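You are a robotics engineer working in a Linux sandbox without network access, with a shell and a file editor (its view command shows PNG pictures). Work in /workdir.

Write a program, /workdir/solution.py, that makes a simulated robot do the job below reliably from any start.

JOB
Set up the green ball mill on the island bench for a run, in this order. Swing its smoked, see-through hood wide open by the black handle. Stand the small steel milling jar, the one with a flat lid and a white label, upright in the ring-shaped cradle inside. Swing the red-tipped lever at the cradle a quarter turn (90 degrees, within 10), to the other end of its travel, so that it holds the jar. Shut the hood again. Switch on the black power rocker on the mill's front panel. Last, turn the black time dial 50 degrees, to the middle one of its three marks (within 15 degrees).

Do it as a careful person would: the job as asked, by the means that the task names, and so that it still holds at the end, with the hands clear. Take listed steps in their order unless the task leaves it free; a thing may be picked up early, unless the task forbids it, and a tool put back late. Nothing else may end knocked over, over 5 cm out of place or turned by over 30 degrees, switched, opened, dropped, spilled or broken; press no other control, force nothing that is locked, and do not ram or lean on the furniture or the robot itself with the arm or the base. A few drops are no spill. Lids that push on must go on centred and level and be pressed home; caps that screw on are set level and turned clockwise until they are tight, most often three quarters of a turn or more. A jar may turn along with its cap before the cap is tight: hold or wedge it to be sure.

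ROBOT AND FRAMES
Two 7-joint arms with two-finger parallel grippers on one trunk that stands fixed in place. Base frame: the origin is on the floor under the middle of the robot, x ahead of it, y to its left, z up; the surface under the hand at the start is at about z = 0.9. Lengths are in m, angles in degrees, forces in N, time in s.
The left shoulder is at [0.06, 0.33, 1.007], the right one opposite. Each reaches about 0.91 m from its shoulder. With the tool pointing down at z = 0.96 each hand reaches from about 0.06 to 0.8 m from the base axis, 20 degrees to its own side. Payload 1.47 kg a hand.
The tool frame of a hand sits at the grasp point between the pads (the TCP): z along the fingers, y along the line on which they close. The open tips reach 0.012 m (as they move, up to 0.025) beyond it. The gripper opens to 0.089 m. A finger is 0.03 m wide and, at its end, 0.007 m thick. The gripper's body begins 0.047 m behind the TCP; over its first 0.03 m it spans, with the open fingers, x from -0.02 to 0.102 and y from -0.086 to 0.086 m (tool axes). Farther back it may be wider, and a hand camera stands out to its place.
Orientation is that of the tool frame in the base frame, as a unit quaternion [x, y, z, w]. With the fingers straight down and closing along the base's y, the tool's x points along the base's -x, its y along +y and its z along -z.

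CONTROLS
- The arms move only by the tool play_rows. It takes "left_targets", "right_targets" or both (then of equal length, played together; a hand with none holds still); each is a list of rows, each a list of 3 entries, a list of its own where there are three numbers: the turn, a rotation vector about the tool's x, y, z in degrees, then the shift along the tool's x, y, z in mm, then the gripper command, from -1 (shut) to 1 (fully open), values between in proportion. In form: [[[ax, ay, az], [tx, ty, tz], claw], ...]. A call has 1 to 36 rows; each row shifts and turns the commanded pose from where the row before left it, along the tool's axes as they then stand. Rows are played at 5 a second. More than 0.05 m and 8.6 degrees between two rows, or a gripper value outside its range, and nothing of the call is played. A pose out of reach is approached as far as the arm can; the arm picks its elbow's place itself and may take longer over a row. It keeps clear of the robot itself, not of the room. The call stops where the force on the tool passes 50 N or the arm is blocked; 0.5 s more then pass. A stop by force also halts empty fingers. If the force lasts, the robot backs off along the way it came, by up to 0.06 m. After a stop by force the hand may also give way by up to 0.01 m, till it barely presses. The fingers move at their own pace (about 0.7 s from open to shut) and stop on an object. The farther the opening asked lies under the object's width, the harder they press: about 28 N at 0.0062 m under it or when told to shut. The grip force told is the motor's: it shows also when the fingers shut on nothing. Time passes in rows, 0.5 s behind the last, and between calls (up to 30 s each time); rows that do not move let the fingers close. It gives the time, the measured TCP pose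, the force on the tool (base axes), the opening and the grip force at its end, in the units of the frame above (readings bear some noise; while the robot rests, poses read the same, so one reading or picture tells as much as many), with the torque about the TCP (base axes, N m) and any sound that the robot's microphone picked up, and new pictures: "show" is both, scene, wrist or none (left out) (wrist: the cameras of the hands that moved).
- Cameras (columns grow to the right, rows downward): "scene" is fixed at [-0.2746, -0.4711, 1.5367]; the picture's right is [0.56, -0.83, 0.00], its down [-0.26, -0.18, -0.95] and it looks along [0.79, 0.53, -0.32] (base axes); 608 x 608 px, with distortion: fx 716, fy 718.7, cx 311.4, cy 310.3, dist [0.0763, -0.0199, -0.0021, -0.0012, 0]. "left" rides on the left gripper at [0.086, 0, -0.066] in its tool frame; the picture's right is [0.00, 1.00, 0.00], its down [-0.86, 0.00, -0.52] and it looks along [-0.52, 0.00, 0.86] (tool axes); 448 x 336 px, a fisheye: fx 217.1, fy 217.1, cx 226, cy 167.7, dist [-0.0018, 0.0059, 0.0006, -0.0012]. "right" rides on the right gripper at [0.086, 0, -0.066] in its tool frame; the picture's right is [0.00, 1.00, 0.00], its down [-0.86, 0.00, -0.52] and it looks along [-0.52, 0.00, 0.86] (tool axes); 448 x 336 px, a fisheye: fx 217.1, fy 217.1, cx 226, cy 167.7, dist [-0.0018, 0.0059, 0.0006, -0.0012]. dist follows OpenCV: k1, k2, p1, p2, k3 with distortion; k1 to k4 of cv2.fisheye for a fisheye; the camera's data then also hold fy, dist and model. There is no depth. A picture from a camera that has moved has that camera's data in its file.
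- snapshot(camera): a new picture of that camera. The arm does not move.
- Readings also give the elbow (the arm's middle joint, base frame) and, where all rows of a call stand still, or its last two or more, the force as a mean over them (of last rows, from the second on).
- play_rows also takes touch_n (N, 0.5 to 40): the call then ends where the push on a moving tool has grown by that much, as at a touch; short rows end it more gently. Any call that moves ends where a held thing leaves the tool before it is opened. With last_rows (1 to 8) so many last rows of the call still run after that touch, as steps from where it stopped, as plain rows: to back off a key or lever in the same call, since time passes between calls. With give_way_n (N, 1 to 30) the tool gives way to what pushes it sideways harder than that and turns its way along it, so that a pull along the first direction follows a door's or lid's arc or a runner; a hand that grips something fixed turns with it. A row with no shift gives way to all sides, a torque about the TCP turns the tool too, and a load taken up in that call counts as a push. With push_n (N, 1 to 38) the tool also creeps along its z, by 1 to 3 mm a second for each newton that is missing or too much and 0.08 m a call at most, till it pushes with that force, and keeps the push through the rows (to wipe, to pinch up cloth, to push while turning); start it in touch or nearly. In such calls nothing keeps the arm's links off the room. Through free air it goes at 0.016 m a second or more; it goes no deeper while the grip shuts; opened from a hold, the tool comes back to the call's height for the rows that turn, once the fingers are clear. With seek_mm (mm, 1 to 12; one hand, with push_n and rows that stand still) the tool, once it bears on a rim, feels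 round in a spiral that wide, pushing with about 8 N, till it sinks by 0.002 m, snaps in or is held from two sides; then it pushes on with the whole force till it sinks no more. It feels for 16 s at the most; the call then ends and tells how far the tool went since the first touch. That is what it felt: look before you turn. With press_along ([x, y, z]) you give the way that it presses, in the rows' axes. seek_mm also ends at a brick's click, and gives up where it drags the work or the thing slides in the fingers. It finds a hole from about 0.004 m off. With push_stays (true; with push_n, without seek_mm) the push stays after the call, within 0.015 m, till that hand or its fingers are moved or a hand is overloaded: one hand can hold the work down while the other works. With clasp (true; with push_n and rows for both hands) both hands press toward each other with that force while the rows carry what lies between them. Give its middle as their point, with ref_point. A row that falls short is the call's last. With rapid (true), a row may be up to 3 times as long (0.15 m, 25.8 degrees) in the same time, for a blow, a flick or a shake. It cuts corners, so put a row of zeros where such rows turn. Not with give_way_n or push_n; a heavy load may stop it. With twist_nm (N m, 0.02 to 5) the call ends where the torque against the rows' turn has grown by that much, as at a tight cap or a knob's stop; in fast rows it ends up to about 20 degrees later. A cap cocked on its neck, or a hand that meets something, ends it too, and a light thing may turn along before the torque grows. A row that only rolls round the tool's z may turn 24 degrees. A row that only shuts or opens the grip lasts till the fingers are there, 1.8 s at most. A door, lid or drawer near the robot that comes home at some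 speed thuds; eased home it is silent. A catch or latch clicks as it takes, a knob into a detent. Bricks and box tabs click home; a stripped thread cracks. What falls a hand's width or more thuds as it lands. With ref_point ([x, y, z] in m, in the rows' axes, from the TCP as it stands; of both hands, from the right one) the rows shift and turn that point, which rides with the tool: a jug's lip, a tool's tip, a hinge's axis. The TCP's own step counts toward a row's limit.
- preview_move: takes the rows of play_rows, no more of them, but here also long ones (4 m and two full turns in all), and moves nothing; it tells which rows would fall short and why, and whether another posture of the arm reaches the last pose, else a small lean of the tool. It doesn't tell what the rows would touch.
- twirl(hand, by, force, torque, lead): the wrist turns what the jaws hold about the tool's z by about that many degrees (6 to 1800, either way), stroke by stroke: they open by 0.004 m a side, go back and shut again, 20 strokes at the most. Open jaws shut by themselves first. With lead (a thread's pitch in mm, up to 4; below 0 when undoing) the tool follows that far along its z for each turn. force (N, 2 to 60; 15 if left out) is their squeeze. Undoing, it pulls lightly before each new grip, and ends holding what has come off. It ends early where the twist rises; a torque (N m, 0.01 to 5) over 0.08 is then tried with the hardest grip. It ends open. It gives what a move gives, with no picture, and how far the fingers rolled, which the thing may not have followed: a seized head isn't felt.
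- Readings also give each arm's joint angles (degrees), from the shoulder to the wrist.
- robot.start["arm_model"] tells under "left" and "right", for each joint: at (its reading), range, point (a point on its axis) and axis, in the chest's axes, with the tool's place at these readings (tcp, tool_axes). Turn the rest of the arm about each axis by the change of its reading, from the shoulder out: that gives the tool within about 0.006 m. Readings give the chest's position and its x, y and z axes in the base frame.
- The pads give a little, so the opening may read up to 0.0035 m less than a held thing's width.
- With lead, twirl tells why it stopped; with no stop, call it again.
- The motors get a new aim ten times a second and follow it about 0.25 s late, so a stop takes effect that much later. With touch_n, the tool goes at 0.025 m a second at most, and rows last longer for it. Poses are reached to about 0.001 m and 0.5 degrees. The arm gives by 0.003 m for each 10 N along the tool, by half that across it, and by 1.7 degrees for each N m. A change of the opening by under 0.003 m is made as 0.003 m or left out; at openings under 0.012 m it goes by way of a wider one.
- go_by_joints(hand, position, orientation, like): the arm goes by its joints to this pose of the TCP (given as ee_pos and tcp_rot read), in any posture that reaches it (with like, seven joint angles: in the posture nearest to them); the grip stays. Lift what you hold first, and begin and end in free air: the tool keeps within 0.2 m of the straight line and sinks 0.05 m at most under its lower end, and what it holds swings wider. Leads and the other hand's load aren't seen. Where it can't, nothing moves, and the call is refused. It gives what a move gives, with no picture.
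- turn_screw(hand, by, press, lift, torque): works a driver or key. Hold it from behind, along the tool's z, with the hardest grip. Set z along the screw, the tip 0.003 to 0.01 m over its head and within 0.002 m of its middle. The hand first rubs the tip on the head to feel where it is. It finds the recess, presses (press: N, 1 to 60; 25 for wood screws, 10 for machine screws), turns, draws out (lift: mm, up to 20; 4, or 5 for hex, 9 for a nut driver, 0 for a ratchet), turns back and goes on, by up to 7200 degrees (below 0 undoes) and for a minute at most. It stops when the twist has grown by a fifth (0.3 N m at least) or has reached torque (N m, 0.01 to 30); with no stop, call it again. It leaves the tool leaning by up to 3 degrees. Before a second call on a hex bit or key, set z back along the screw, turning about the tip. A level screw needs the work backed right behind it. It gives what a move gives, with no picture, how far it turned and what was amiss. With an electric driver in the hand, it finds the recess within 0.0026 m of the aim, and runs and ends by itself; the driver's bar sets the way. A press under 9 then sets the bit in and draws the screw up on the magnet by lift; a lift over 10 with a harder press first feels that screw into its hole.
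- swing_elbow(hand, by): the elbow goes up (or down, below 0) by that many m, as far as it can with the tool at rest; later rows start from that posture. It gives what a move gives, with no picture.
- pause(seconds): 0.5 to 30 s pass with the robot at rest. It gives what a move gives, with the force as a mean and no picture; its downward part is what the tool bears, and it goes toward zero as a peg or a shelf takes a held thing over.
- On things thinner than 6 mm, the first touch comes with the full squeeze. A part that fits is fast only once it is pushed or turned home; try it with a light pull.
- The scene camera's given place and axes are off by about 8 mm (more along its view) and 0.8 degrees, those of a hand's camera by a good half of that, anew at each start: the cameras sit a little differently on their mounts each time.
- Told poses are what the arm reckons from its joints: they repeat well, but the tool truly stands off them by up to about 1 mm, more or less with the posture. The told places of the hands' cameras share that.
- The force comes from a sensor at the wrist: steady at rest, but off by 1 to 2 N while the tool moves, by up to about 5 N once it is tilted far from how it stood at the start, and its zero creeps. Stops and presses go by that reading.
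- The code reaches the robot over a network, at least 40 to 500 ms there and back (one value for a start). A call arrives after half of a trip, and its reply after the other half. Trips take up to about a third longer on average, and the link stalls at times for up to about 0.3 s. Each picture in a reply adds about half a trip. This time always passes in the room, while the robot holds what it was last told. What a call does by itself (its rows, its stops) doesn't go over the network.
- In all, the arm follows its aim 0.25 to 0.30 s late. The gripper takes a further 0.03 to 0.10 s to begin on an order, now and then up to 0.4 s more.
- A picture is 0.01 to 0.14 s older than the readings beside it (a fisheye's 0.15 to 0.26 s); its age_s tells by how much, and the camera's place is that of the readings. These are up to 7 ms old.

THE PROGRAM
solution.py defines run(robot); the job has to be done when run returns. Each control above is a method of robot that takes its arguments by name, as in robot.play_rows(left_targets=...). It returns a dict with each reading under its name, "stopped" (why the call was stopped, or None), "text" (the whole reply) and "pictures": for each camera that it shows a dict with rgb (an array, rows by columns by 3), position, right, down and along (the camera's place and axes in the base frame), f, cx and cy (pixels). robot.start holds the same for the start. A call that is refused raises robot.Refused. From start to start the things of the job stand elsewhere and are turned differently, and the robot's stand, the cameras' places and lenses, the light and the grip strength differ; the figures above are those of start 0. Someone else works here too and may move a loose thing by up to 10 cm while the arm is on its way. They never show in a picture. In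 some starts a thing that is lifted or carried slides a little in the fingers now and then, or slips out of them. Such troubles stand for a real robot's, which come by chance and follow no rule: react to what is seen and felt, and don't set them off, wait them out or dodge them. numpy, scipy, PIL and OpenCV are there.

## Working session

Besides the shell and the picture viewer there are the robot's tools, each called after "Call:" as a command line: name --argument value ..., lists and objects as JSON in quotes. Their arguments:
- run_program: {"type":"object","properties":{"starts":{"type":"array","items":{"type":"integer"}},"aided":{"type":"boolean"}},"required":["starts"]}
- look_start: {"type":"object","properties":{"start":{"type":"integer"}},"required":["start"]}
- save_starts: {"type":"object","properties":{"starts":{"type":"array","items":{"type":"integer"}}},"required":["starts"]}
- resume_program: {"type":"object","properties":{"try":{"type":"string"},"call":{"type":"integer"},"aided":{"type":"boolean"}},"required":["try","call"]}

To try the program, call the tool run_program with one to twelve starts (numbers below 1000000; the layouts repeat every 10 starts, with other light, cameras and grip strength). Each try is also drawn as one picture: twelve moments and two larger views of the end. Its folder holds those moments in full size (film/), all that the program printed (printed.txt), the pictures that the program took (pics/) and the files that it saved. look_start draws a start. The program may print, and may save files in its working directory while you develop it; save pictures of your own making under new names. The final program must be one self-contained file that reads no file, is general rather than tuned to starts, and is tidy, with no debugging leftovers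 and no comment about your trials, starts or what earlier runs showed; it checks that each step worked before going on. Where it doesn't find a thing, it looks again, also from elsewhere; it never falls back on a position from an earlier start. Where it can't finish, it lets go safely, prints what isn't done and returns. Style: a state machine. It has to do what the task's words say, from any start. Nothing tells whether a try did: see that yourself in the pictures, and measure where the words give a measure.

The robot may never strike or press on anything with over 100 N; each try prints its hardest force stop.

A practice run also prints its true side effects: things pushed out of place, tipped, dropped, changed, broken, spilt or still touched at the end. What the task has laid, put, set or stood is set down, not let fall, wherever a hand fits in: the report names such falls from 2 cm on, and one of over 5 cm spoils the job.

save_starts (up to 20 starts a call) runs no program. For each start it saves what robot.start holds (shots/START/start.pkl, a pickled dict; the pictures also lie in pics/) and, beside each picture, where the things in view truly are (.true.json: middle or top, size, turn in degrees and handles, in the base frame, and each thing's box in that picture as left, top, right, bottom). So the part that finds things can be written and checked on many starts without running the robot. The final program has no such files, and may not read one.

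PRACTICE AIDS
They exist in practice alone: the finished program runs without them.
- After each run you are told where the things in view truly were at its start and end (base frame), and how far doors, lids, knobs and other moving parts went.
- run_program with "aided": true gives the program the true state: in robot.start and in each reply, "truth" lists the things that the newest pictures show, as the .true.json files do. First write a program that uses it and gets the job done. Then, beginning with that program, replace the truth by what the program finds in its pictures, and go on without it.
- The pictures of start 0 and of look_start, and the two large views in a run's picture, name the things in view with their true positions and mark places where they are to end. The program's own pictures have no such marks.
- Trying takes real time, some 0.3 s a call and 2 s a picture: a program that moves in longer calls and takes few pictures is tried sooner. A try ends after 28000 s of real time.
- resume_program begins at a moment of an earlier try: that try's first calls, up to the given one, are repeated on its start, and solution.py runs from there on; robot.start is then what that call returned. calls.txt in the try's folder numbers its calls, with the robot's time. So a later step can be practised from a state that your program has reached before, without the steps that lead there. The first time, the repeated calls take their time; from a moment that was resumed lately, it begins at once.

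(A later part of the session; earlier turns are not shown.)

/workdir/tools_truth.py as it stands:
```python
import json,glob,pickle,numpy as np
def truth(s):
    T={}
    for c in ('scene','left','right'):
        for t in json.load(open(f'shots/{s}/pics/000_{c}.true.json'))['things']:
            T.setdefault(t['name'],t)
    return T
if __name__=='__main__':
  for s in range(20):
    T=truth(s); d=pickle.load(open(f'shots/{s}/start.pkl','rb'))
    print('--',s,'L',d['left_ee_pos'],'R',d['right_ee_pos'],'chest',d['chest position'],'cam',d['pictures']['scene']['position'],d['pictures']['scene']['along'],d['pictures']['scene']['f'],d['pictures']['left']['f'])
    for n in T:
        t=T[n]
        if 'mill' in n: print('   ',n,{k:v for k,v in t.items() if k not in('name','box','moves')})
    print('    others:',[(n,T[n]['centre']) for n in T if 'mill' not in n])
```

View /workdir/v/scenes0.png

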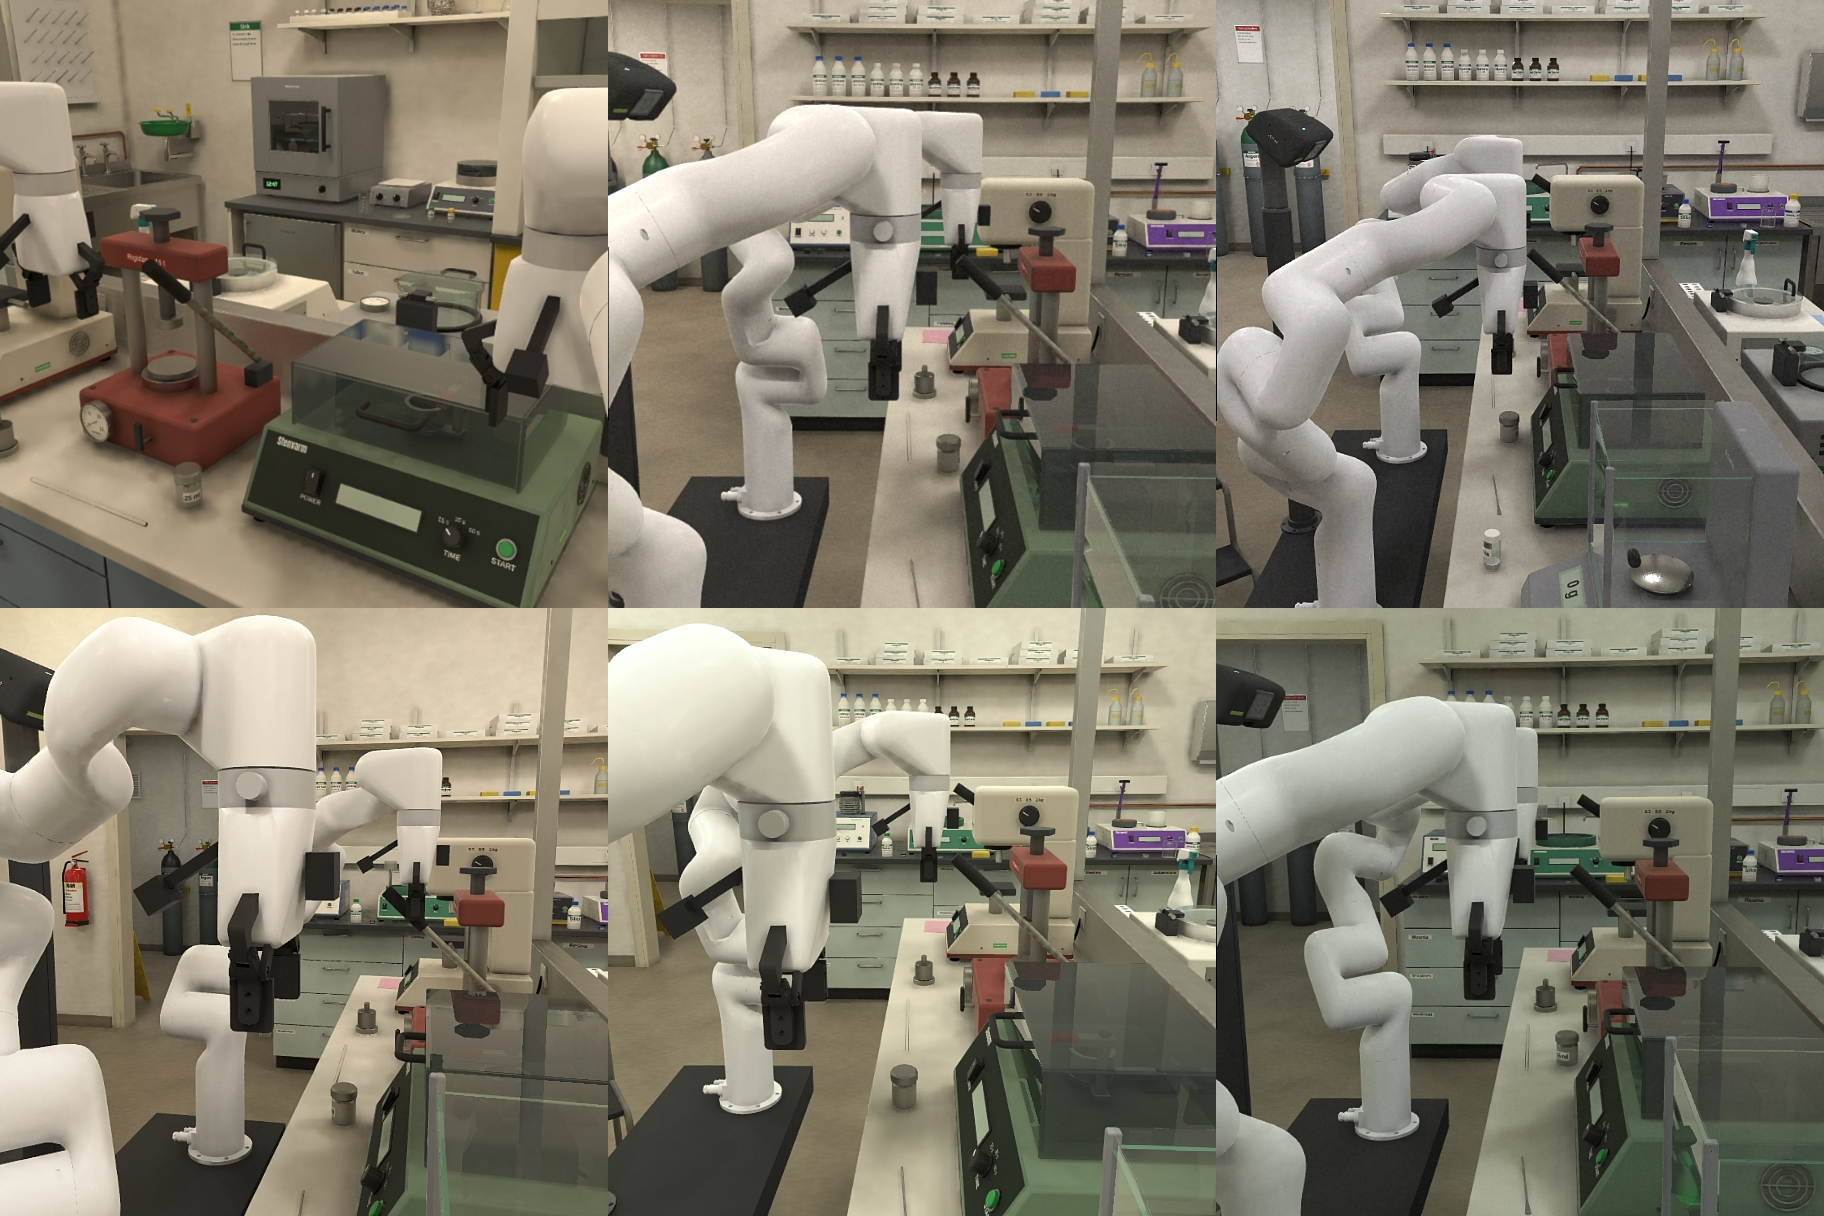

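View /workdir/v/scenes1.png

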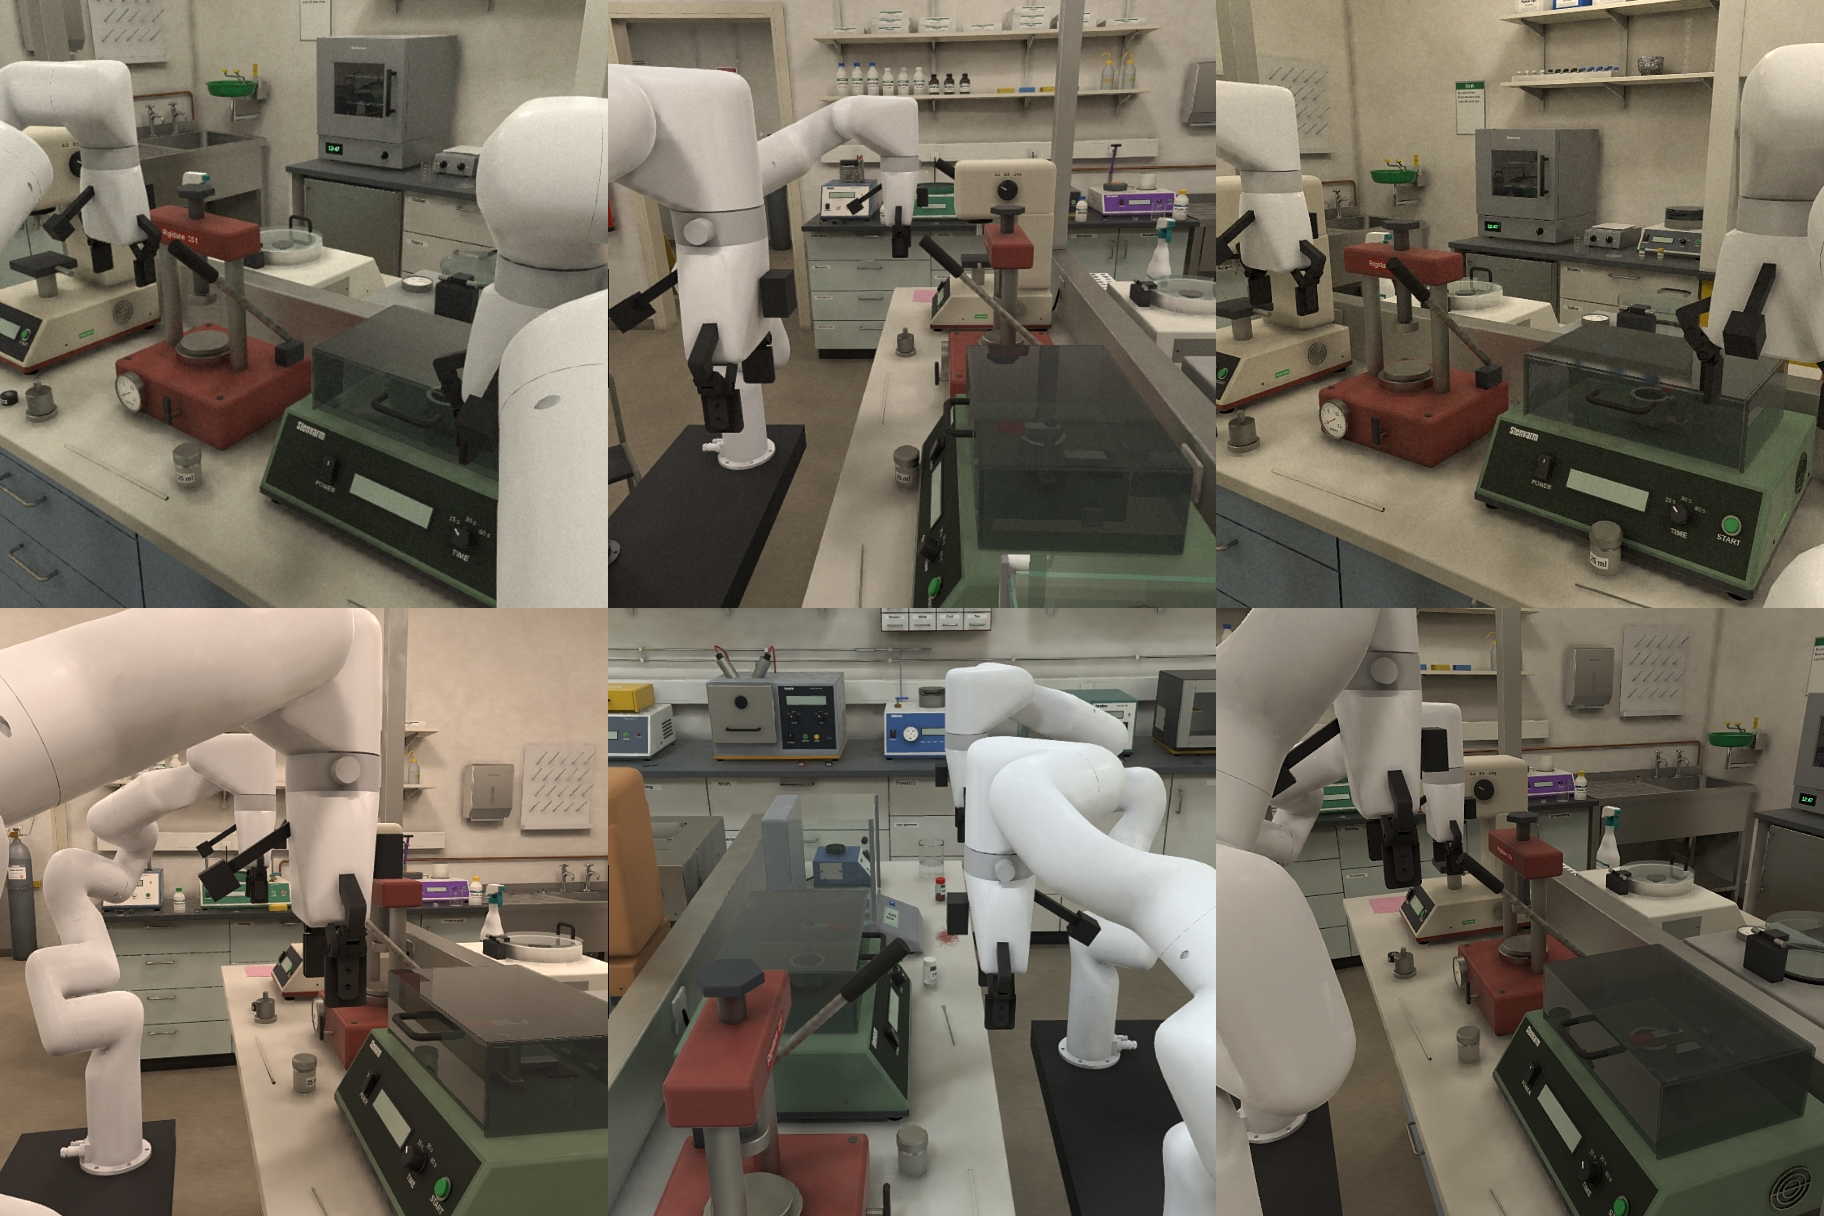

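```bash
cd /workdir; python3 - <<'E'
import pickle,numpy as np
from tools_truth import truth
from PIL import Image
for s in range(20):
    T=truth(s); d=pickle.load(open(f'shots/{s}/start.pkl','rb'))
    p=np.array(T['mill hood']['pivot']); j=np.array(T['milling jar']['centre'])
    print(s,'piv',p[:2],'jar',j[:2],'rel',np.round(j-p,3)[:2],'L',d['left_ee_pos'],d['left_tcp_rot'],d['left_joint angles'],'R',d['right_ee_pos'],d['right_tcp_rot'],d['right_joint angles'], {c:(p['f'],p['cx'],p['cy']) for c,p in d['pictures'].items() if c!='scene'})
ims=[]
for s in [0,1,7,8]:
    d=pickle.load(open(f'shots/{s}/start.pkl','rb'))['pictures']
    ims.append(np.hstack([d['right']['rgb'],d['left']['rgb']]))
im=Image.fromarray(np.vstack([np.hstack(ims[:2]),np.hstack(ims[2:])])); im.save('v/w.png')
d=pickle.load(open(f'shots/8/start.pkl','rb'))['pictures']
a=Image.fromarray(d['scene']['rgb']).crop((250,300,608,608)).resize((1432,1232),Image.LANCZOS); a.save('v/a.png')
E
```

```text
0 piv [ 0.722 -0.09 ] jar [0.424 0.217] rel [-0.298  0.307] L [0.3269, 0.3297, 1.2298] [0.0, 1.0, 0.0, 0.002] [84.8, -50.2, -32.5, 97.4, -30.1, 124.0, -135.4] R [0.3266, -0.3299, 1.2292] [0.0, 1.0, 0.0, 0.0] [56.9, -39.1, -27.4, 99.4, -18.7, 115.2, -153.2] {'right': (217.1, 226.0, 167.7), 'left': (217.1, 226.0, 167.7)}
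1 piv [ 0.722 -0.14 ] jar [0.413 0.159] rel [-0.309  0.299] L [0.4341, 0.3307, 1.2296] [-0.003, 1.0, 0.003, 0.0] [-86.4, -31.1, 53.1, 83.4, 26.7, 113.8, 154.3] R [0.3271, -0.3299, 1.2297] [0.0, 1.0, 0.0, 0.001] [57.5, -39.2, -27.6, 99.3, -19.0, 115.3, -152.9] {'right': (217.1, 226.0, 167.7), 'left': (217.1, 226.0, 167.7)}
2 piv [ 0.672 -0.09 ] jar [0.333 0.063] rel [-0.339  0.153] L [0.327, 0.3301, 1.2295] [0.0, 1.0, 0.0, 0.0] [61.6, -40.6, -28.9, 99.0, -20.5, 116.4, -150.5] R [0.3268, -0.3299, 1.2298] [0.0, 1.0, 0.0, 0.001] [57.5, -39.4, -27.5, 99.3, -19.0, 115.3, -152.8] {'right': (217.1, 226.0, 167.7), 'left': (217.1, 226.0, 167.7)}
3 piv [ 0.672 -0.04 ] jar [0.328 0.162] rel [-0.344  0.202] L [0.4335, 0.3302, 1.2291] [0.0, 1.0, -0.001, -0.001] [99.2, -40.6, -52.0, 82.1, -36.2, 120.0, -145.2] R [0.3272, -0.3307, 1.229] [0.001, 1.0, 0.001, -0.001] [-51.5, -37.3, 25.5, 99.6, 16.6, 114.1, 156.3] {'right': (217.1, 226.0, 167.7), 'left': (217.1, 226.0, 167.7)}
4 piv [ 0.772 -0.09 ] jar [0.398 0.058] rel [-0.374  0.148] L [0.4335, 0.3295, 1.2297] [0.001, 1.0, 0.0, 0.001] [-77.2, -25.9, 51.2, 84.2, 21.5, 111.2, 159.1] R [0.327, -0.3304, 1.2294] [0.002, 1.0, 0.0, 0.0] [80.1, -48.0, -32.4, 97.7, -28.1, 122.2, -138.6] {'right': (217.1, 226.0, 167.7), 'left': (217.1, 226.0, 167.7)}
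5 piv [ 0.722 -0.09 ] jar [0.418 0.268] rel [-0.304  0.358] L [0.327, 0.3294, 1.2297] [0.0, 1.0, 0.0, 0.0] [49.6, -36.9, -24.7, 99.6, -15.9, 113.8, -157.3] R [0.3268, -0.3298, 1.2293] [0.0, 1.0, 0.0, 0.0] [57.5, -39.2, -27.6, 99.3, -18.9, 115.4, -152.9] {'right': (217.1, 226.0, 167.7), 'left': (217.1, 226.0, 167.7)}
6 piv [ 0.772 -0.09 ] jar [0.446 0.237] rel [-0.326  0.327] L [0.4335, 0.3299, 1.2295] [0.0, 1.0, 0.0, 0.0] [-86.3, -31.1, 53.1, 83.5, 26.8, 114.0, 154.0] R [0.3269, -0.3297, 1.2296] [0.0, 1.0, 0.0, 0.0] [57.5, -39.2, -27.6, 99.3, -18.9, 115.4, -152.9] {'right': (217.1, 226.0, 167.7), 'left': (217.1, 226.0, 167.7)}
7 piv [ 0.772 -0.14 ] jar [0.457 0.   ] rel [-0.315  0.14 ] L [0.4336, 0.3301, 1.2297] [0.0, 1.0, 0.0, 0.0] [-86.3, -31.1, 53.0, 83.5, 26.9, 113.9, 154.1] R [0.3272, -0.3302, 1.2293] [0.0, 1.0, -0.001, -0.001] [57.5, -39.2, -27.6, 99.3, -18.9, 115.4, -152.9] {'right': (217.1, 226.0, 167.7), 'left': (217.1, 226.0, 167.7)}
8 piv [ 0.772 -0.09 ] jar [ 0.455 -0.117] rel [-0.317 -0.027] L [0.3273, 0.3301, 1.2298] [0.0, 1.0, 0.0, 0.0] [49.6, -36.9, -24.8, 99.6, -16.0, 113.8, -157.3] R [0.3272, -0.3298, 1.2299] [0.0, 1.0, 0.0, 0.001] [57.5, -39.2, -27.6, 99.2, -19.0, 115.3, -152.9] {'right': (217.1, 226.0, 167.7), 'left': (217.1, 226.0, 167.7)}
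9 piv [ 0.722 -0.09 ] jar [0.394 0.199] rel [-0.328  0.289] L [0.3269, 0.3304, 1.2303] [0.001, 1.0, -0.002, -0.001] [61.8, -40.6, -29.1, 98.8, -20.4, 116.5, -150.6] R [0.3269, -0.3299, 1.2293] [0.0, 1.0, 0.0, 0.0] [57.5, -39.3, -27.6, 99.3, -18.9, 115.4, -152.9] {'right': (217.1, 226.0, 167.7), 'left': (217.1, 226.0, 167.7)}
10 piv [ 0.722 -0.09 ] jar [0.424 0.217] rel [-0.298  0.307] L [0.3268, 0.3305, 1.23] [0.0, 1.0, -0.001, 0.002] [84.7, -50.3, -32.5, 97.3, -30.1, 124.0, -135.4] R [0.3269, -0.3297, 1.2291] [0.0, 1.0, 0.0, 0.0] [56.9, -39.1, -27.4, 99.4, -18.7, 115.2, -153.2] {'right': (217.1, 226.0, 167.7), 'left': (217.1, 226.0, 167.7)}
11 piv [ 0.722 -0.14 ] jar [0.413 0.159] rel [-0.309  0.299] L [0.4342, 0.3296, 1.2294] [0.0, 1.0, 0.0, 0.0] [86.6, -31.2, -53.1, 83.4, -27.0, 114.0, -153.9] R [0.2494, -0.2012, 1.3897] [0.0, 1.0, 0.001, 0.0] [37.9, -0.3, -3.6, 29.8, 0.0, 150.4, -145.7] {'right': (217.1, 226.0, 167.7), 'left': (217.1, 226.0, 167.7)}
12 piv [ 0.672 -0.09 ] jar [0.333 0.063] rel [-0.339  0.153] L [0.327, 0.3301, 1.23] [0.0, 1.0, 0.0, 0.0] [61.7, -40.6, -28.9, 99.0, -20.5, 116.4, -150.5] R [0.3273, -0.3298, 1.2295] [0.0, 1.0, 0.0, 0.0] [57.5, -39.2, -27.6, 99.3, -18.9, 115.3, -152.9] {'right': (217.1, 226.0, 167.7), 'left': (217.1, 226.0, 167.7)}
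13 piv [ 0.672 -0.04 ] jar [0.328 0.162] rel [-0.344  0.202] L [0.434, 0.3305, 1.2296] [-0.001, 1.0, 0.0, 0.0] [93.7, -36.3, -53.0, 82.7, -32.1, 117.1, -149.1] R [0.3274, -0.3303, 1.2293] [0.002, 1.0, -0.001, 0.0] [80.2, -47.9, -32.4, 97.7, -28.1, 122.2, -138.6] {'right': (217.1, 226.0, 167.7), 'left': (217.1, 226.0, 167.7)}
14 piv [ 0.772 -0.09 ] jar [0.398 0.058] rel [-0.374  0.148] L [0.4339, 0.3301, 1.2295] [0.0, 1.0, 0.0, 0.0] [103.5, -43.9, -50.8, 81.5, -39.7, 122.7, -142.1] R [0.3272, -0.3302, 1.2293] [0.0, 1.0, 0.001, 0.0] [56.8, -39.1, -27.4, 99.3, -18.7, 115.2, -153.2] {'right': (217.1, 226.0, 167.7), 'left': (217.1, 226.0, 167.7)}
15 piv [ 0.722 -0.09 ] jar [0.418 0.268] rel [-0.304  0.358] L [0.327, 0.3299, 1.2297] [0.0, 1.0, 0.0, 0.0] [61.7, -40.6, -28.9, 99.0, -20.5, 116.3, -150.5] R [0.3273, -0.3302, 1.2293] [0.0, 1.0, 0.0, 0.0] [57.5, -39.2, -27.6, 99.3, -18.9, 115.3, -152.9] {'right': (217.1, 226.0, 167.7), 'left': (217.1, 226.0, 167.7)}
16 piv [ 0.772 -0.09 ] jar [0.446 0.237] rel [-0.326  0.327] L [0.3268, 0.3301, 1.2297] [0.0, 1.0, 0.0, 0.0] [75.2, -45.9, -31.8, 98.1, -26.0, 120.4, -142.0] R [0.3269, -0.3296, 1.2295] [0.0, 1.0, 0.0, 0.0] [56.9, -39.0, -27.3, 99.4, -18.7, 115.2, -153.2] {'right': (217.1, 226.0, 167.7), 'left': (217.1, 226.0, 167.7)}
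17 piv [ 0.772 -0.14 ] jar [0.457 0.   ] rel [-0.315  0.14 ] L [0.4337, 0.33, 1.2294] [0.0, 1.0, 0.0, 0.0] [103.0, -43.6, -50.9, 81.6, -39.3, 122.4, -142.4] R [0.237, -0.2159, 1.3893] [0.0, 1.0, 0.0, 0.0] [38.6, -6.0, -4.1, 37.5, -0.9, 148.5, -146.3] {'right': (217.1, 226.0, 167.7), 'left': (217.1, 226.0, 167.7)}
18 piv [ 0.772 -0.09 ] jar [ 0.455 -0.117] rel [-0.317 -0.027] L [0.4338, 0.3304, 1.2294] [0.0, 1.0, 0.0, 0.0] [93.7, -36.3, -53.0, 82.7, -32.1, 117.1, -149.1] R [0.3272, -0.3298, 1.2295] [0.0, 1.0, 0.0, 0.0] [80.3, -48.0, -32.4, 97.7, -28.1, 122.2, -138.6] {'right': (217.1, 226.0, 167.7), 'left': (217.1, 226.0, 167.7)}
19 piv [ 0.722 -0.09 ] jar [0.394 0.199] rel [-0.328  0.289] L [0.327, 0.3302, 1.2297] [0.0, 1.0, 0.0, 0.0] [61.6, -40.6, -28.9, 99.0, -20.5, 116.3, -150.5] R [0.327, -0.3299, 1.2294] [0.0, 1.0, 0.0, 0.0] [57.5, -39.2, -27.6, 99.3, -18.9, 115.4, -152.9] {'right': (217.1, 226.0, 167.7), 'left': (217.1, 226.0, 167.7)}
```

View /workdir/v/w.png

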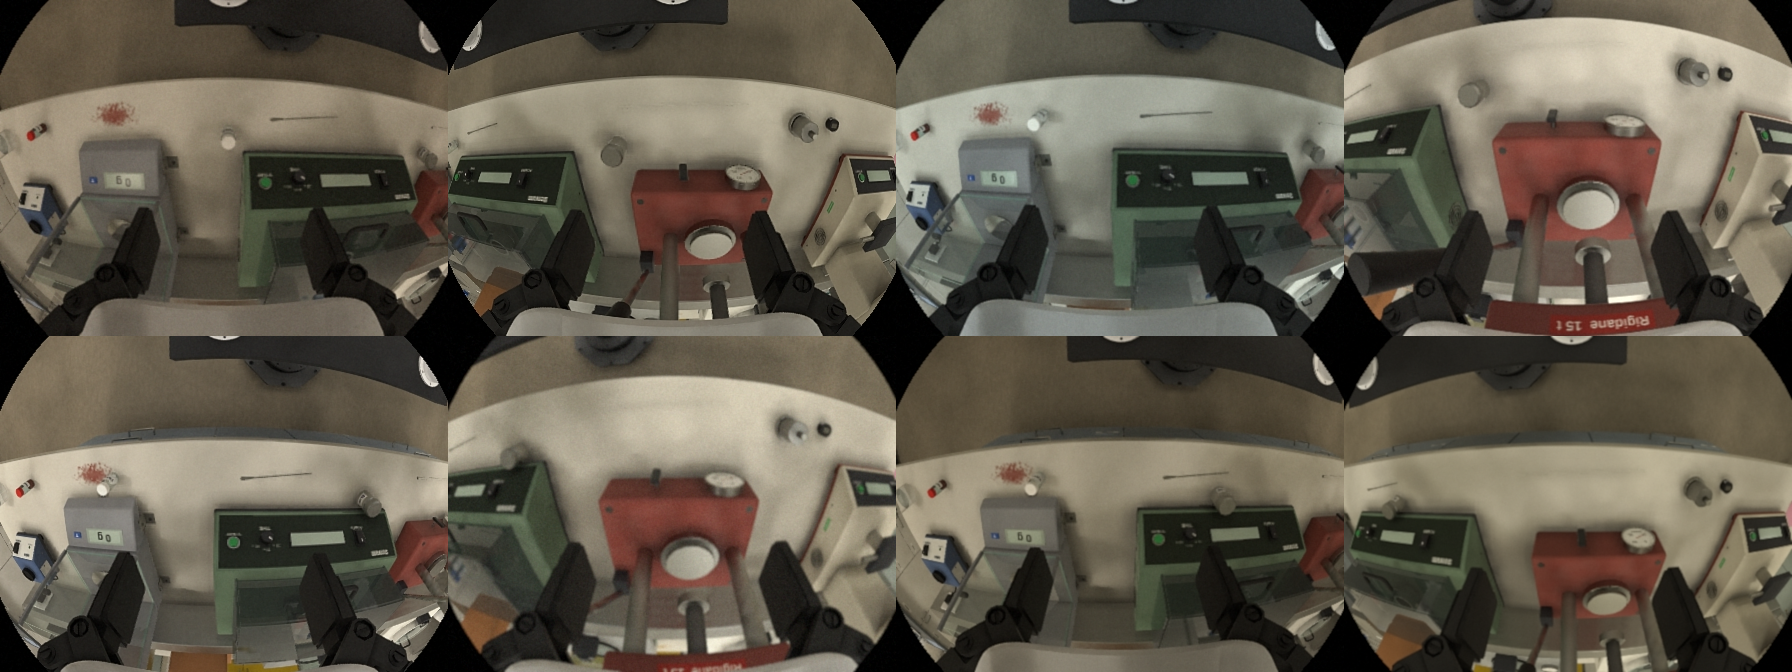

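View /workdir/v/a.png

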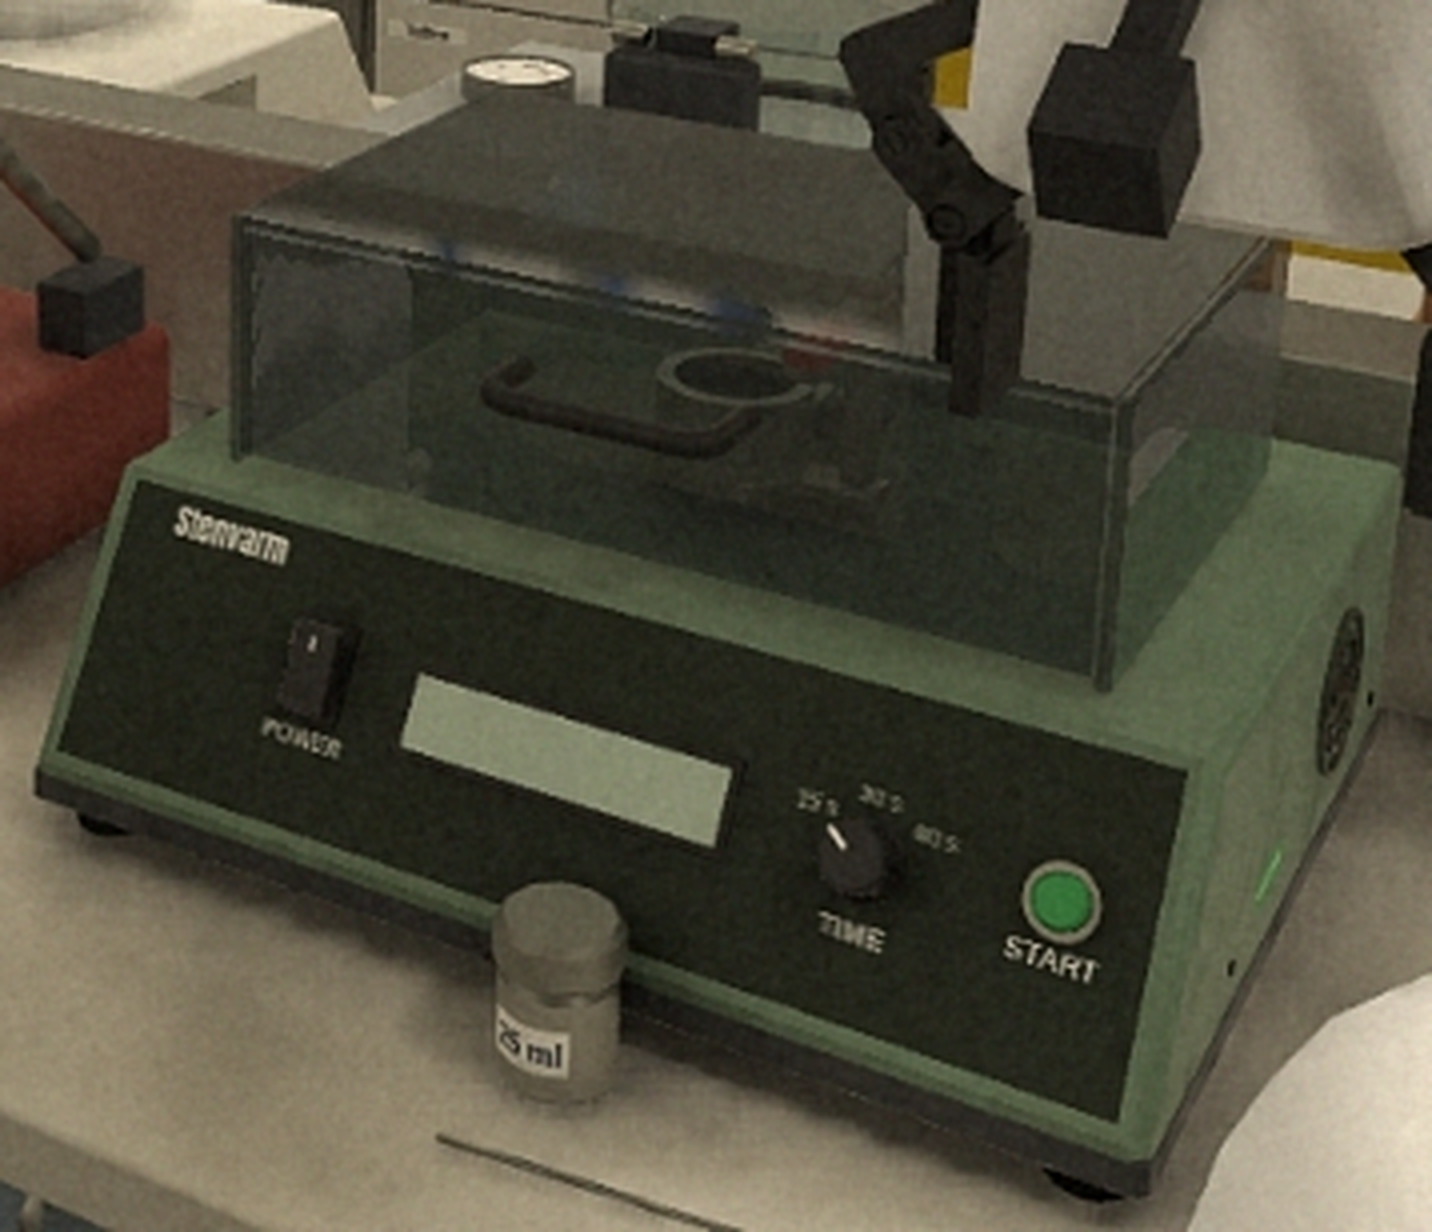

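```bash
mkdir -p /workdir/dev; cd /workdir; cat > dev/lib0.py <<'E'
import numpy as np, cv2, pickle, time
from scipy.spatial.transform import Rotation as Rot
np.set_printoptions(precision=4, suppress=True, linewidth=160)

def unit(v):
    v=np.asarray(v,float); return v/np.linalg.norm(v)
def rot(axis,deg):
    return Rot.from_rotvec(unit(axis)*np.radians(deg)).as_matrix()
def aim(pitch,yaw=0.,roll=0.):
    """tool z pitched down from +x, yawed; roll 0: camera on top"""
    base=np.array([[0,0,1.],[0,-1,0],[1,0,0]])
    return rot([0,0,1],yaw)@rot([0,1,0],pitch)@base@rot([0,0,1],roll)

class Chain:
    def __init__(s,model,chest):
        s.at=np.array(model['at']); s.rng=np.array(model['range']); s.pt=np.array(model['point'])+chest
        s.ax=np.array([unit(a) for a in model['axis']]); s.tcp=np.array(model['tcp'])+chest
        s.R0=Rot.from_matrix(np.array(model['tool_axes']).T).as_matrix()
    def fk(s,q):
        R=np.eye(3); t=np.zeros(3); P=[];A=[]
        Rs=Rot.from_rotvec(s.ax*np.radians(q-s.at)[:,None]).as_matrix()
        for i in range(7):
            P.append(R@s.pt[i]+t); A.append(R@s.ax[i])
            t=t+R@(s.pt[i]-Rs[i]@s.pt[i]); R=R@Rs[i]
        return R@s.tcp+t,R@s.R0,np.array(P),np.array(A)
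    def ik(s,p,R,q0,n=100,margin=3):
        q=np.array(q0,float)
        for _ in range(n):
            pp,RR,P,A=s.fk(q)
            e=np.r_[p-pp,0.3*Rot.from_matrix(R@RR.T).as_rotvec()]
            if np.linalg.norm(e)<3e-4: return q,True
            J=np.vstack([np.cross(A,pp-P).T,0.3*A.T])
            dq=np.degrees(J.T@np.linalg.solve(J@J.T+4e-4*np.eye(6),e))
            dq*=min(1,15/np.abs(dq).max())
            q=np.clip(q+dq,s.rng[:,0]+margin,s.rng[:,1]-margin)
        return q,False

class Bot:
    def __init__(s,robot):
        s.r=robot; s.last=robot.start; s.log=[]
        s.claw={h:(1. if s.last[h+'_width']>0.08 else -1. if s.last[h+'_grip_force']>5 else s.last[h+'_width']/0.089*2-1) for h in('left','right')}
    def pose(s,h):
        return np.array(s.last[h+'_ee_pos']),Rot.from_quat(s.last[h+'_tcp_rot']).as_matrix()
    def note(s,rep,h,tag=''):
        s.last={**s.last,**rep}; s.last['pictures']=rep.get('pictures') or {}
        p,R=s.pose(h)
        print(tag,h,'t',rep.get('time_s'),'p',p,'z',R[:,2].round(3),'F',rep.get(h+'_wrist_force'),'T',rep.get(h+'_wrist_torque'),'w',rep.get(h+'_width'),'g',rep.get(h+'_grip_force'),'q',rep.get(h+'_joint angles'),'STOP' if rep.get('stopped') else '',rep.get('stopped') or '',rep.get('sound') or '')
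        return rep
    def rows(s,h,way,step=0.03,turn=7.,claw=None):
        if claw is not None: s.claw[h]=claw
        p,R=s.pose(h); out=[]
        for p1,R1 in way:
            rv=Rot.from_matrix(R.T@R1).as_rotvec()
            n=max(1,int(np.ceil(max(np.linalg.norm(p1-p)/step,np.degrees(np.linalg.norm(rv))/turn))))
            d=(p1-p)/n; dR=Rot.from_rotvec(rv/n).as_matrix()
            for i in range(n):
                out.append([list(map(float,np.degrees(rv/n))),list(map(float,R.T@d*1000)),float(s.claw[h])]); R=R@dR
            p=p1
        return out
    def play(s,h,rows,tag='',**k):
        for i in range(0,len(rows),36):
            rep=s.note(s.r.play_rows(**{h+'_targets':rows[i:i+36]},**k),h,tag)
            if rep['stopped']: break
        return rep
    def move(s,h,p,R=None,step=0.03,turn=7.,claw=None,tag='move',**k):
        if R is None: R=s.pose(h)[1]
        return s.play(h,s.rows(h,[(np.array(p,float),R)],step,turn,claw),tag,**k)
    def grip(s,h,c):
        s.claw[h]=c; return s.play(h,[[[0,0,0],[0,0,0],c]],'grip')
    def joints(s,h,p,R,like=None):
        k={} if like is None else {'like':[float(a) for a in like]}
        return s.note(s.r.go_by_joints(hand=h,position=list(map(float,p)),orientation=list(map(float,Rot.from_matrix(R).as_quat())),**k),h,'joints')
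    def snap(s,c,tag=''):
        rep=s.r.snapshot(camera=c)
        s.log.append(dict(tag=tag,cam=c,pic=rep['pictures'][c],state={k:v for k,v in s.last.items() if k not in('pictures','arm_model')},truth=rep.get('truth')))
        pickle.dump(s.log,open('log.pkl','wb'))
        return rep
E
cat > dev/e1.py <<'E'
def run(robot):
    import os; print(os.getcwd(), os.listdir('.'))
    b=Bot(robot)
    p,R=b.pose('left'); b.move('left',p+[0,0,0.13]); b.move('left',[0.25,0.45,1.36])
    P=np.array([0.722,-0.09,1.04])
    ch=Chain(robot.start['arm_model']['right'],np.array(robot.start['chest position']))
    R=aim(45,15,0); p=np.array([0.33,-0.15,1.15])
    q,ok=ch.ik(p,R,[20,-30,0,50,0,40,0]); print(q,ok)
    p0,R0=b.pose('right'); 
    rep=b.joints('right',p+[0,-0.1,0.08],R,q); print(rep['text'])
    rep=b.move('right',p,R); print(rep['text'])
    rep=b.snap('right'); print(rep.keys()); print(rep['text']); b.snap('scene')
    for p,R in [([0.35,-0.12,1.10],aim(15,5,0)),([0.36,-0.09,1.04],aim(0,0,0)),([0.38,-0.2,1.06],aim(10,20,0)),([0.38,-0.0,1.06],aim(10,-10,0)),
                ([0.36,-0.09,1.08],aim(10,0,45)),([0.38,-0.09,1.1],aim(0,0,90)),([0.43,-0.09,1.1],aim(0,0,90))]:
        b.move('right',p,R); b.snap('right')
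    b.snap('scene')
E
cat dev/lib0.py dev/e1.py > solution.py; python3 - <<'E'
import pickle,sys
sys.path.insert(0,'dev')
from lib0 import *
d=pickle.load(open('shots/0/start.pkl','rb'))
ch=Chain(d['arm_model']['right'],np.array(d['chest position']))
d1=pickle.load(open('shots/11/start.pkl','rb'))
print(ch.fk(np.array(d1['right_joint angles']))[:2],d1['right_ee_pos'])
print(ch.fk(np.zeros(7)))
q=np.array([20,-30,0,50,0,40,0.])
for p,R in [([0.33,-0.15,1.15],aim(45,15,0)),([0.35,-0.12,1.10],aim(15,5,0)),([0.36,-0.09,1.04],aim(0,0,0)),([0.38,-0.2,1.06],aim(10,20,0)),([0.38,-0.0,1.06],aim(10,-10,0)),
                ([0.36,-0.09,1.08],aim(10,0,45)),([0.38,-0.09,1.1],aim(0,0,90)),([0.43,-0.09,1.1],aim(0,0,90))]:
    q,ok=ch.ik(np.array(p),R,q); print(q.round(),ok, ch.fk(q)[2][[3,5]].round(2).tolist())
E
```

```text
(array([ 0.249 , -0.2013,  1.3901]), array([[-1.    ,  0.0001,  0.0013],
       [ 0.0001,  1.    ,  0.0013],
       [-0.0013,  0.0013, -1.    ]])) [0.2494, -0.2012, 1.3897]
(array([-0.041 , -0.3299,  1.8896]), array([[-1.    ,  0.0001, -0.0001],
       [-0.0001, -1.    ,  0.0001],
       [-0.0001,  0.0001,  1.    ]]), array([[ 0.0601, -0.33  ,  1.0072],
       [ 0.0601, -0.33  ,  1.0072],
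       [ 0.0601, -0.33  ,  1.3002],
       [ 0.1126, -0.3301,  1.3002],
       [ 0.0351, -0.33  ,  1.6427],
       [ 0.0351, -0.33  ,  1.6427],
       [-0.0409, -0.33  ,  1.7398]]), array([[ 0.    ,  0.    ,  1.    ],
       [ 0.    ,  1.    ,  0.    ],
       [ 0.    ,  0.    ,  1.    ],
       [ 0.0001,  1.    , -0.    ],
       [ 0.0001,  0.    ,  1.    ],
       [-0.    ,  1.    , -0.    ],
       [-0.0001,  0.0001,  1.    ]]))
[ 17. -66.  17. 151.   7.  50.  13.] True [[-0.18, -0.39, 1.17], [0.12, -0.23, 1.27]]
[  7. -79.  50. 173.  10.  11.  41.] True [[-0.22, -0.32, 1.1], [0.1, -0.19, 1.11]]
[ -5. -90.  87. 173.  16.   2.  71.] True [[-0.23, -0.25, 1.01], [0.11, -0.16, 1.02]]
[-37. -61.  28. 178. -52. -59.  58.] False [[-0.11, -0.17, 1.19], [0.18, -0.34, 1.09]]
[-16. -62.  74. 144. -32.  29.  99.] True [[-0.17, -0.21, 1.16], [0.13, -0.03, 1.11]]
[ -0. -75.  56. 168. -22.  10. 123.] True [[-0.22, -0.28, 1.11], [0.11, -0.16, 1.11]]
[-13. -85.  69. 169.  -2.  -3. 160.] True [[-0.21, -0.22, 1.05], [0.13, -0.16, 1.07]]
[-28. -80.  71. 165.  -2. -14. 161.] True [[-0.17, -0.15, 1.08], [0.18, -0.16, 1.07]]
```

```bash
cd /workdir; cat > dev/e1.py <<'E'
def run(robot):
    import os; print(os.getcwd(), os.listdir('.'))
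    b=Bot(robot)
    p,R=b.pose('left'); b.move('left',p+[0,0,0.13]); b.move('left',[0.27,0.42,1.36])
    ch=Chain(robot.start['arm_model']['right'],np.array(robot.start['chest position']))
    R=aim(50,25,0); p=np.array([0.36,-0.15,1.15])
    q,ok=ch.ik(p+[0,-0.1,0.08],R,[20,-30,0,50,0,40,0]); print(q,ok)
    rep=b.joints('right',p+[0,-0.1,0.08],R,q); print(rep['text'])
    rep=b.move('right',p,R); print(rep['text'])
    rep=b.snap('right'); print(rep.keys()); print(rep['text']); b.snap('scene')
    for p,R in [([0.35,-0.09,1.08],aim(35,0,0)),([0.36,-0.04,1.04],aim(15,0,0)),([0.40,-0.18,1.05],aim(30,10,0)),([0.40,-0.0,1.06],aim(15,0,0)),
                ([0.38,-0.07,1.08],aim(15,0,45)),([0.40,-0.07,1.1],aim(15,0,90)),([0.43,-0.09,1.11],aim(15,0,90))]:
        b.move('right',p,R); b.snap('right')
    b.snap('scene')
E
cat dev/lib0.py dev/e1.py > solution.py
```

```text
(no output)
```

Call:
run_program --starts '[0]' --aided true

```text
start 0: the program ran to its end; ended at 31 s after 21 calls; force stops 0; side effects: none; picture: runs/002_start0/film.png
truly, at the start (base frame, m): mill hood middle [0.612, -0.09, 1.103], turned to -0.0 degrees (shut 0.0, open 80.0); milling jar middle [0.424, 0.217, 0.929], turned -30.0 degrees; ball mill power switch middle [0.456, 0.01, 0.987], turned to -7.0 degrees (shut -7.0, open 7.0); ball mill time dial middle [0.45, -0.2, 0.984], turned to -0.0 degrees (shut 0.0, open 100.0); pellet press pump handle middle [0.519, 0.27, 1.182], turned to -0.0 degrees (shut 0.0, open 30.0); ball mill start button middle [0.458, -0.262, 0.986], slid to -0.0 (shut 0.0, open 0.003); pellet press release valve middle [0.456, 0.35, 0.957], turned to 90.0 degrees (shut 0.0, open 90.0); powder vial middle [0.393, -0.33, 0.93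], turned -90.0 degrees; stirring rod middle [0.34, 0.35, 0.903], turned -88.0 degrees; pellet press ram middle [0.6, 0.41, 1.016], slid to -0.0 (shut 0.0, open 0.012); micro spatula middle [0.36, -0.174, 0.901], turned -84.0 degrees; pellet die middle [0.37, 0.6, 0.935], turned -90.0 degrees; lab balance tare button middle [0.476, -0.63, 0.961], slid to -0.0 (shut 0.0, open 0.002); balance pan middle [0.596, -0.57, 0.993], turned -90.0 degrees
truly, at the end (base frame, m): mill hood middle [0.612, -0.09, 1.103], turned to -0.0 degrees (shut 0.0, open 80.0); milling jar middle [0.424, 0.217, 0.929], turned -30.0 degrees; ball mill power switch middle [0.456, 0.01, 0.987], turned to -7.0 degrees (shut -7.0, open 7.0); ball mill time dial middle [0.45, -0.2, 0.984], turned to -0.0 degrees (shut 0.0, open 100.0); ball mill start button middle [0.458, -0.262, 0.986], slid to -0.0 (shut 0.0, open 0.003); micro spatula middle [0.36, -0.174, 0.901], turned -84.0 degrees; powder vial middle [0.393, -0.33, 0.93], turned -90.0 degrees; pellet press pump handle middle [0.519, 0.27, 1.182], turned to -0.0 degrees (shut 0.0, open 30.0); pellet press release valve middle [0.456, 0.35, 0.957], turned to 90.0 degrees (shut 0.0, open 90.0)
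truly, parts that move: mill hood turns from 0 (shut) to 80 (open) degrees: -0 at the start, -0 to -0 on the way, -0 at the end; ball mill power switch turns from -7 (shut) to 7 (open) degrees: -7 at the start, -7 to -7 on the way, -7 at the end; ball mill time dial turns from 0 (shut) to 100 (open) degrees: -0 at the start, -0 to -0 on the way, -0 at the end; pellet press pump handle turns from 0 (shut) to 30 (open) degrees: -0 at the start, -0 to -0 on the way, -0 at the end; ball mill start button slides from 0 (shut) to 3 (open) mm: -0 at the start, -0 to -0 on the way, -0 at the end; pellet press release valve turns from 0 (shut) to 90 (open) degrees: 90 at the start, 90 to 90 on the way, 90 at the end; pellet press ram slides from 0 (shut) to 12 (open) mm: -0 at the start, -0 to -0 on the way, -0 at the end; lab balance tare button slides from 0 (shut) to 2 (open) mm: -0 at the start, -0 to -0 on the way, -0 at the end
right_width: 0.0888
right_grip_force: 0.1
right_joint angles: [23.3, -57.5, -6.8, 132.5, -1.0, 64.9, -7.3]
right_elbow: [-0.1391, -0.4221, 1.2091]
chest position: [0.0001, 0.0, 1.0072]
chest axes: [[1.0, 0.0, 0.0], [0.0, 1.0, 0.0], [0.0, 0.0, 1.0]]
move right t 9.6 p [ 0.359  -0.1495  1.1499] z [ 0.583  0.272 -0.766] F [0.3, 0.6, -0.1] T [-0.04, 0.07, -0.09] w 0.0888 g 0.1 q [24.1, -55.5, 6.5, 145.8, 2.9, 49.6, 3.6]   
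time_s: 9.6
left_ee_pos: [0.2703, 0.4202, 1.3599]
left_tcp_rot: [0.0, 1.0, 0.0, 0.002]
left_wrist_force: [0.0, 0.3, 0.0]
left_wrist_torque: [-0.04, 0.0, 0.0]
left_width: 0.0888
left_grip_force: 0.0
left_joint angles: [83.9, -32.4, -33.0, 52.7, -36.2, 150.2, -157.4]
left_elbow: [0.076, 0.4519, 1.2781]
right_ee_pos: [0.359, -0.1495, 1.1499]
right_tcp_rot: [0.917, 0.204, 0.334, -0.074]
right_wrist_force: [0.3, 0.6, -0.1]
right_wrist_torque: [-0.04, 0.07, -0.09]
right_width: 0.0888
right_grip_force: 0.1
right_joint angles: [24.1, -55.5, 6.5, 145.8, 2.9, 49.6, 3.6]
right_elbow: [-0.1362, -0.411, 1.2161]
right joints allow a turn about the tool's z of: [220.0, -230.0]
chest position: [0.0001, 0.0, 1.0072]
chest axes: [[1.0, 0.0, 0.0], [0.0, 1.0, 0.0], [0.0, 0.0, 1.0]]
dict_keys(['stopped', 'text', 'taken', 'truth', 'pictures'])
taken
move right t 12.8 p [ 0.3504 -0.09    1.0801] z [ 0.819 -0.001 -0.573] F [0.1, 0.4, 0.1] T [-0.04, 0.08, -0.12] w 0.0888 g 0.1 q [6.5, -62.7, 43.7, 156.8, 2.8, 32.6, 44.5]   
move right t 15.1 p [ 0.3594 -0.0401  1.0395] z [ 0.965 -0.002 -0.262] F [0.3, 1.2, 0.2] T [-0.07, 0.13, -0.26] w 0.0888 g 0.0 q [-6.9, -73.4, 72.1, 161.0, 3.5, 12.4, 66.7]   
move right t 17.9 p [ 0.3998 -0.1807  1.0504] z [ 0.854  0.152 -0.498] F [0.3, 1.1, -0.2] T [-0.08, 0.06, -0.23] w 0.0888 g 0.0 q [10.0, -59.0, 20.4, 175.0, -4.7, 4.0, 25.1]   
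move right t 21.0 p [0.4011 0.0004 1.0596] z [ 0.966 -0.003 -0.258] F [0.2, 1.2, -0.4] T [-0.08, 0.02, -0.28] w 0.0888 g 0.1 q [-20.5, -69.1, 74.5, 150.3, 3.8, 9.6, 64.5]   
move right t 24.1 p [ 0.3799 -0.0707  1.0801] z [ 0.965  0.006 -0.262] F [0.1, 1.3, 0.1] T [-0.08, 0.11, -0.32] w 0.0888 g 0.0 q [-9.7, -74.9, 67.5, 161.9, 23.0, 10.1, 87.8]   
move right t 27.2 p [ 0.4003 -0.0692  1.1001] z [ 0.966 -0.003 -0.257] F [0.0, 1.2, -0.1] T [-0.07, 0.07, -0.29] w 0.0888 g 0.0 q [-17.2, -76.2, 69.6, 156.6, 41.2, 11.1, 115.5]   
move right t 29.3 p [ 0.43   -0.0907  1.1107] z [ 0.966 -0.001 -0.257] F [0.4, 1.3, 0.2] T [-0.07, 0.13, -0.29] w 0.0888 g 0.0 q [-21.0, -67.8, 67.0, 156.4, 40.7, 3.5, 109.8]
```

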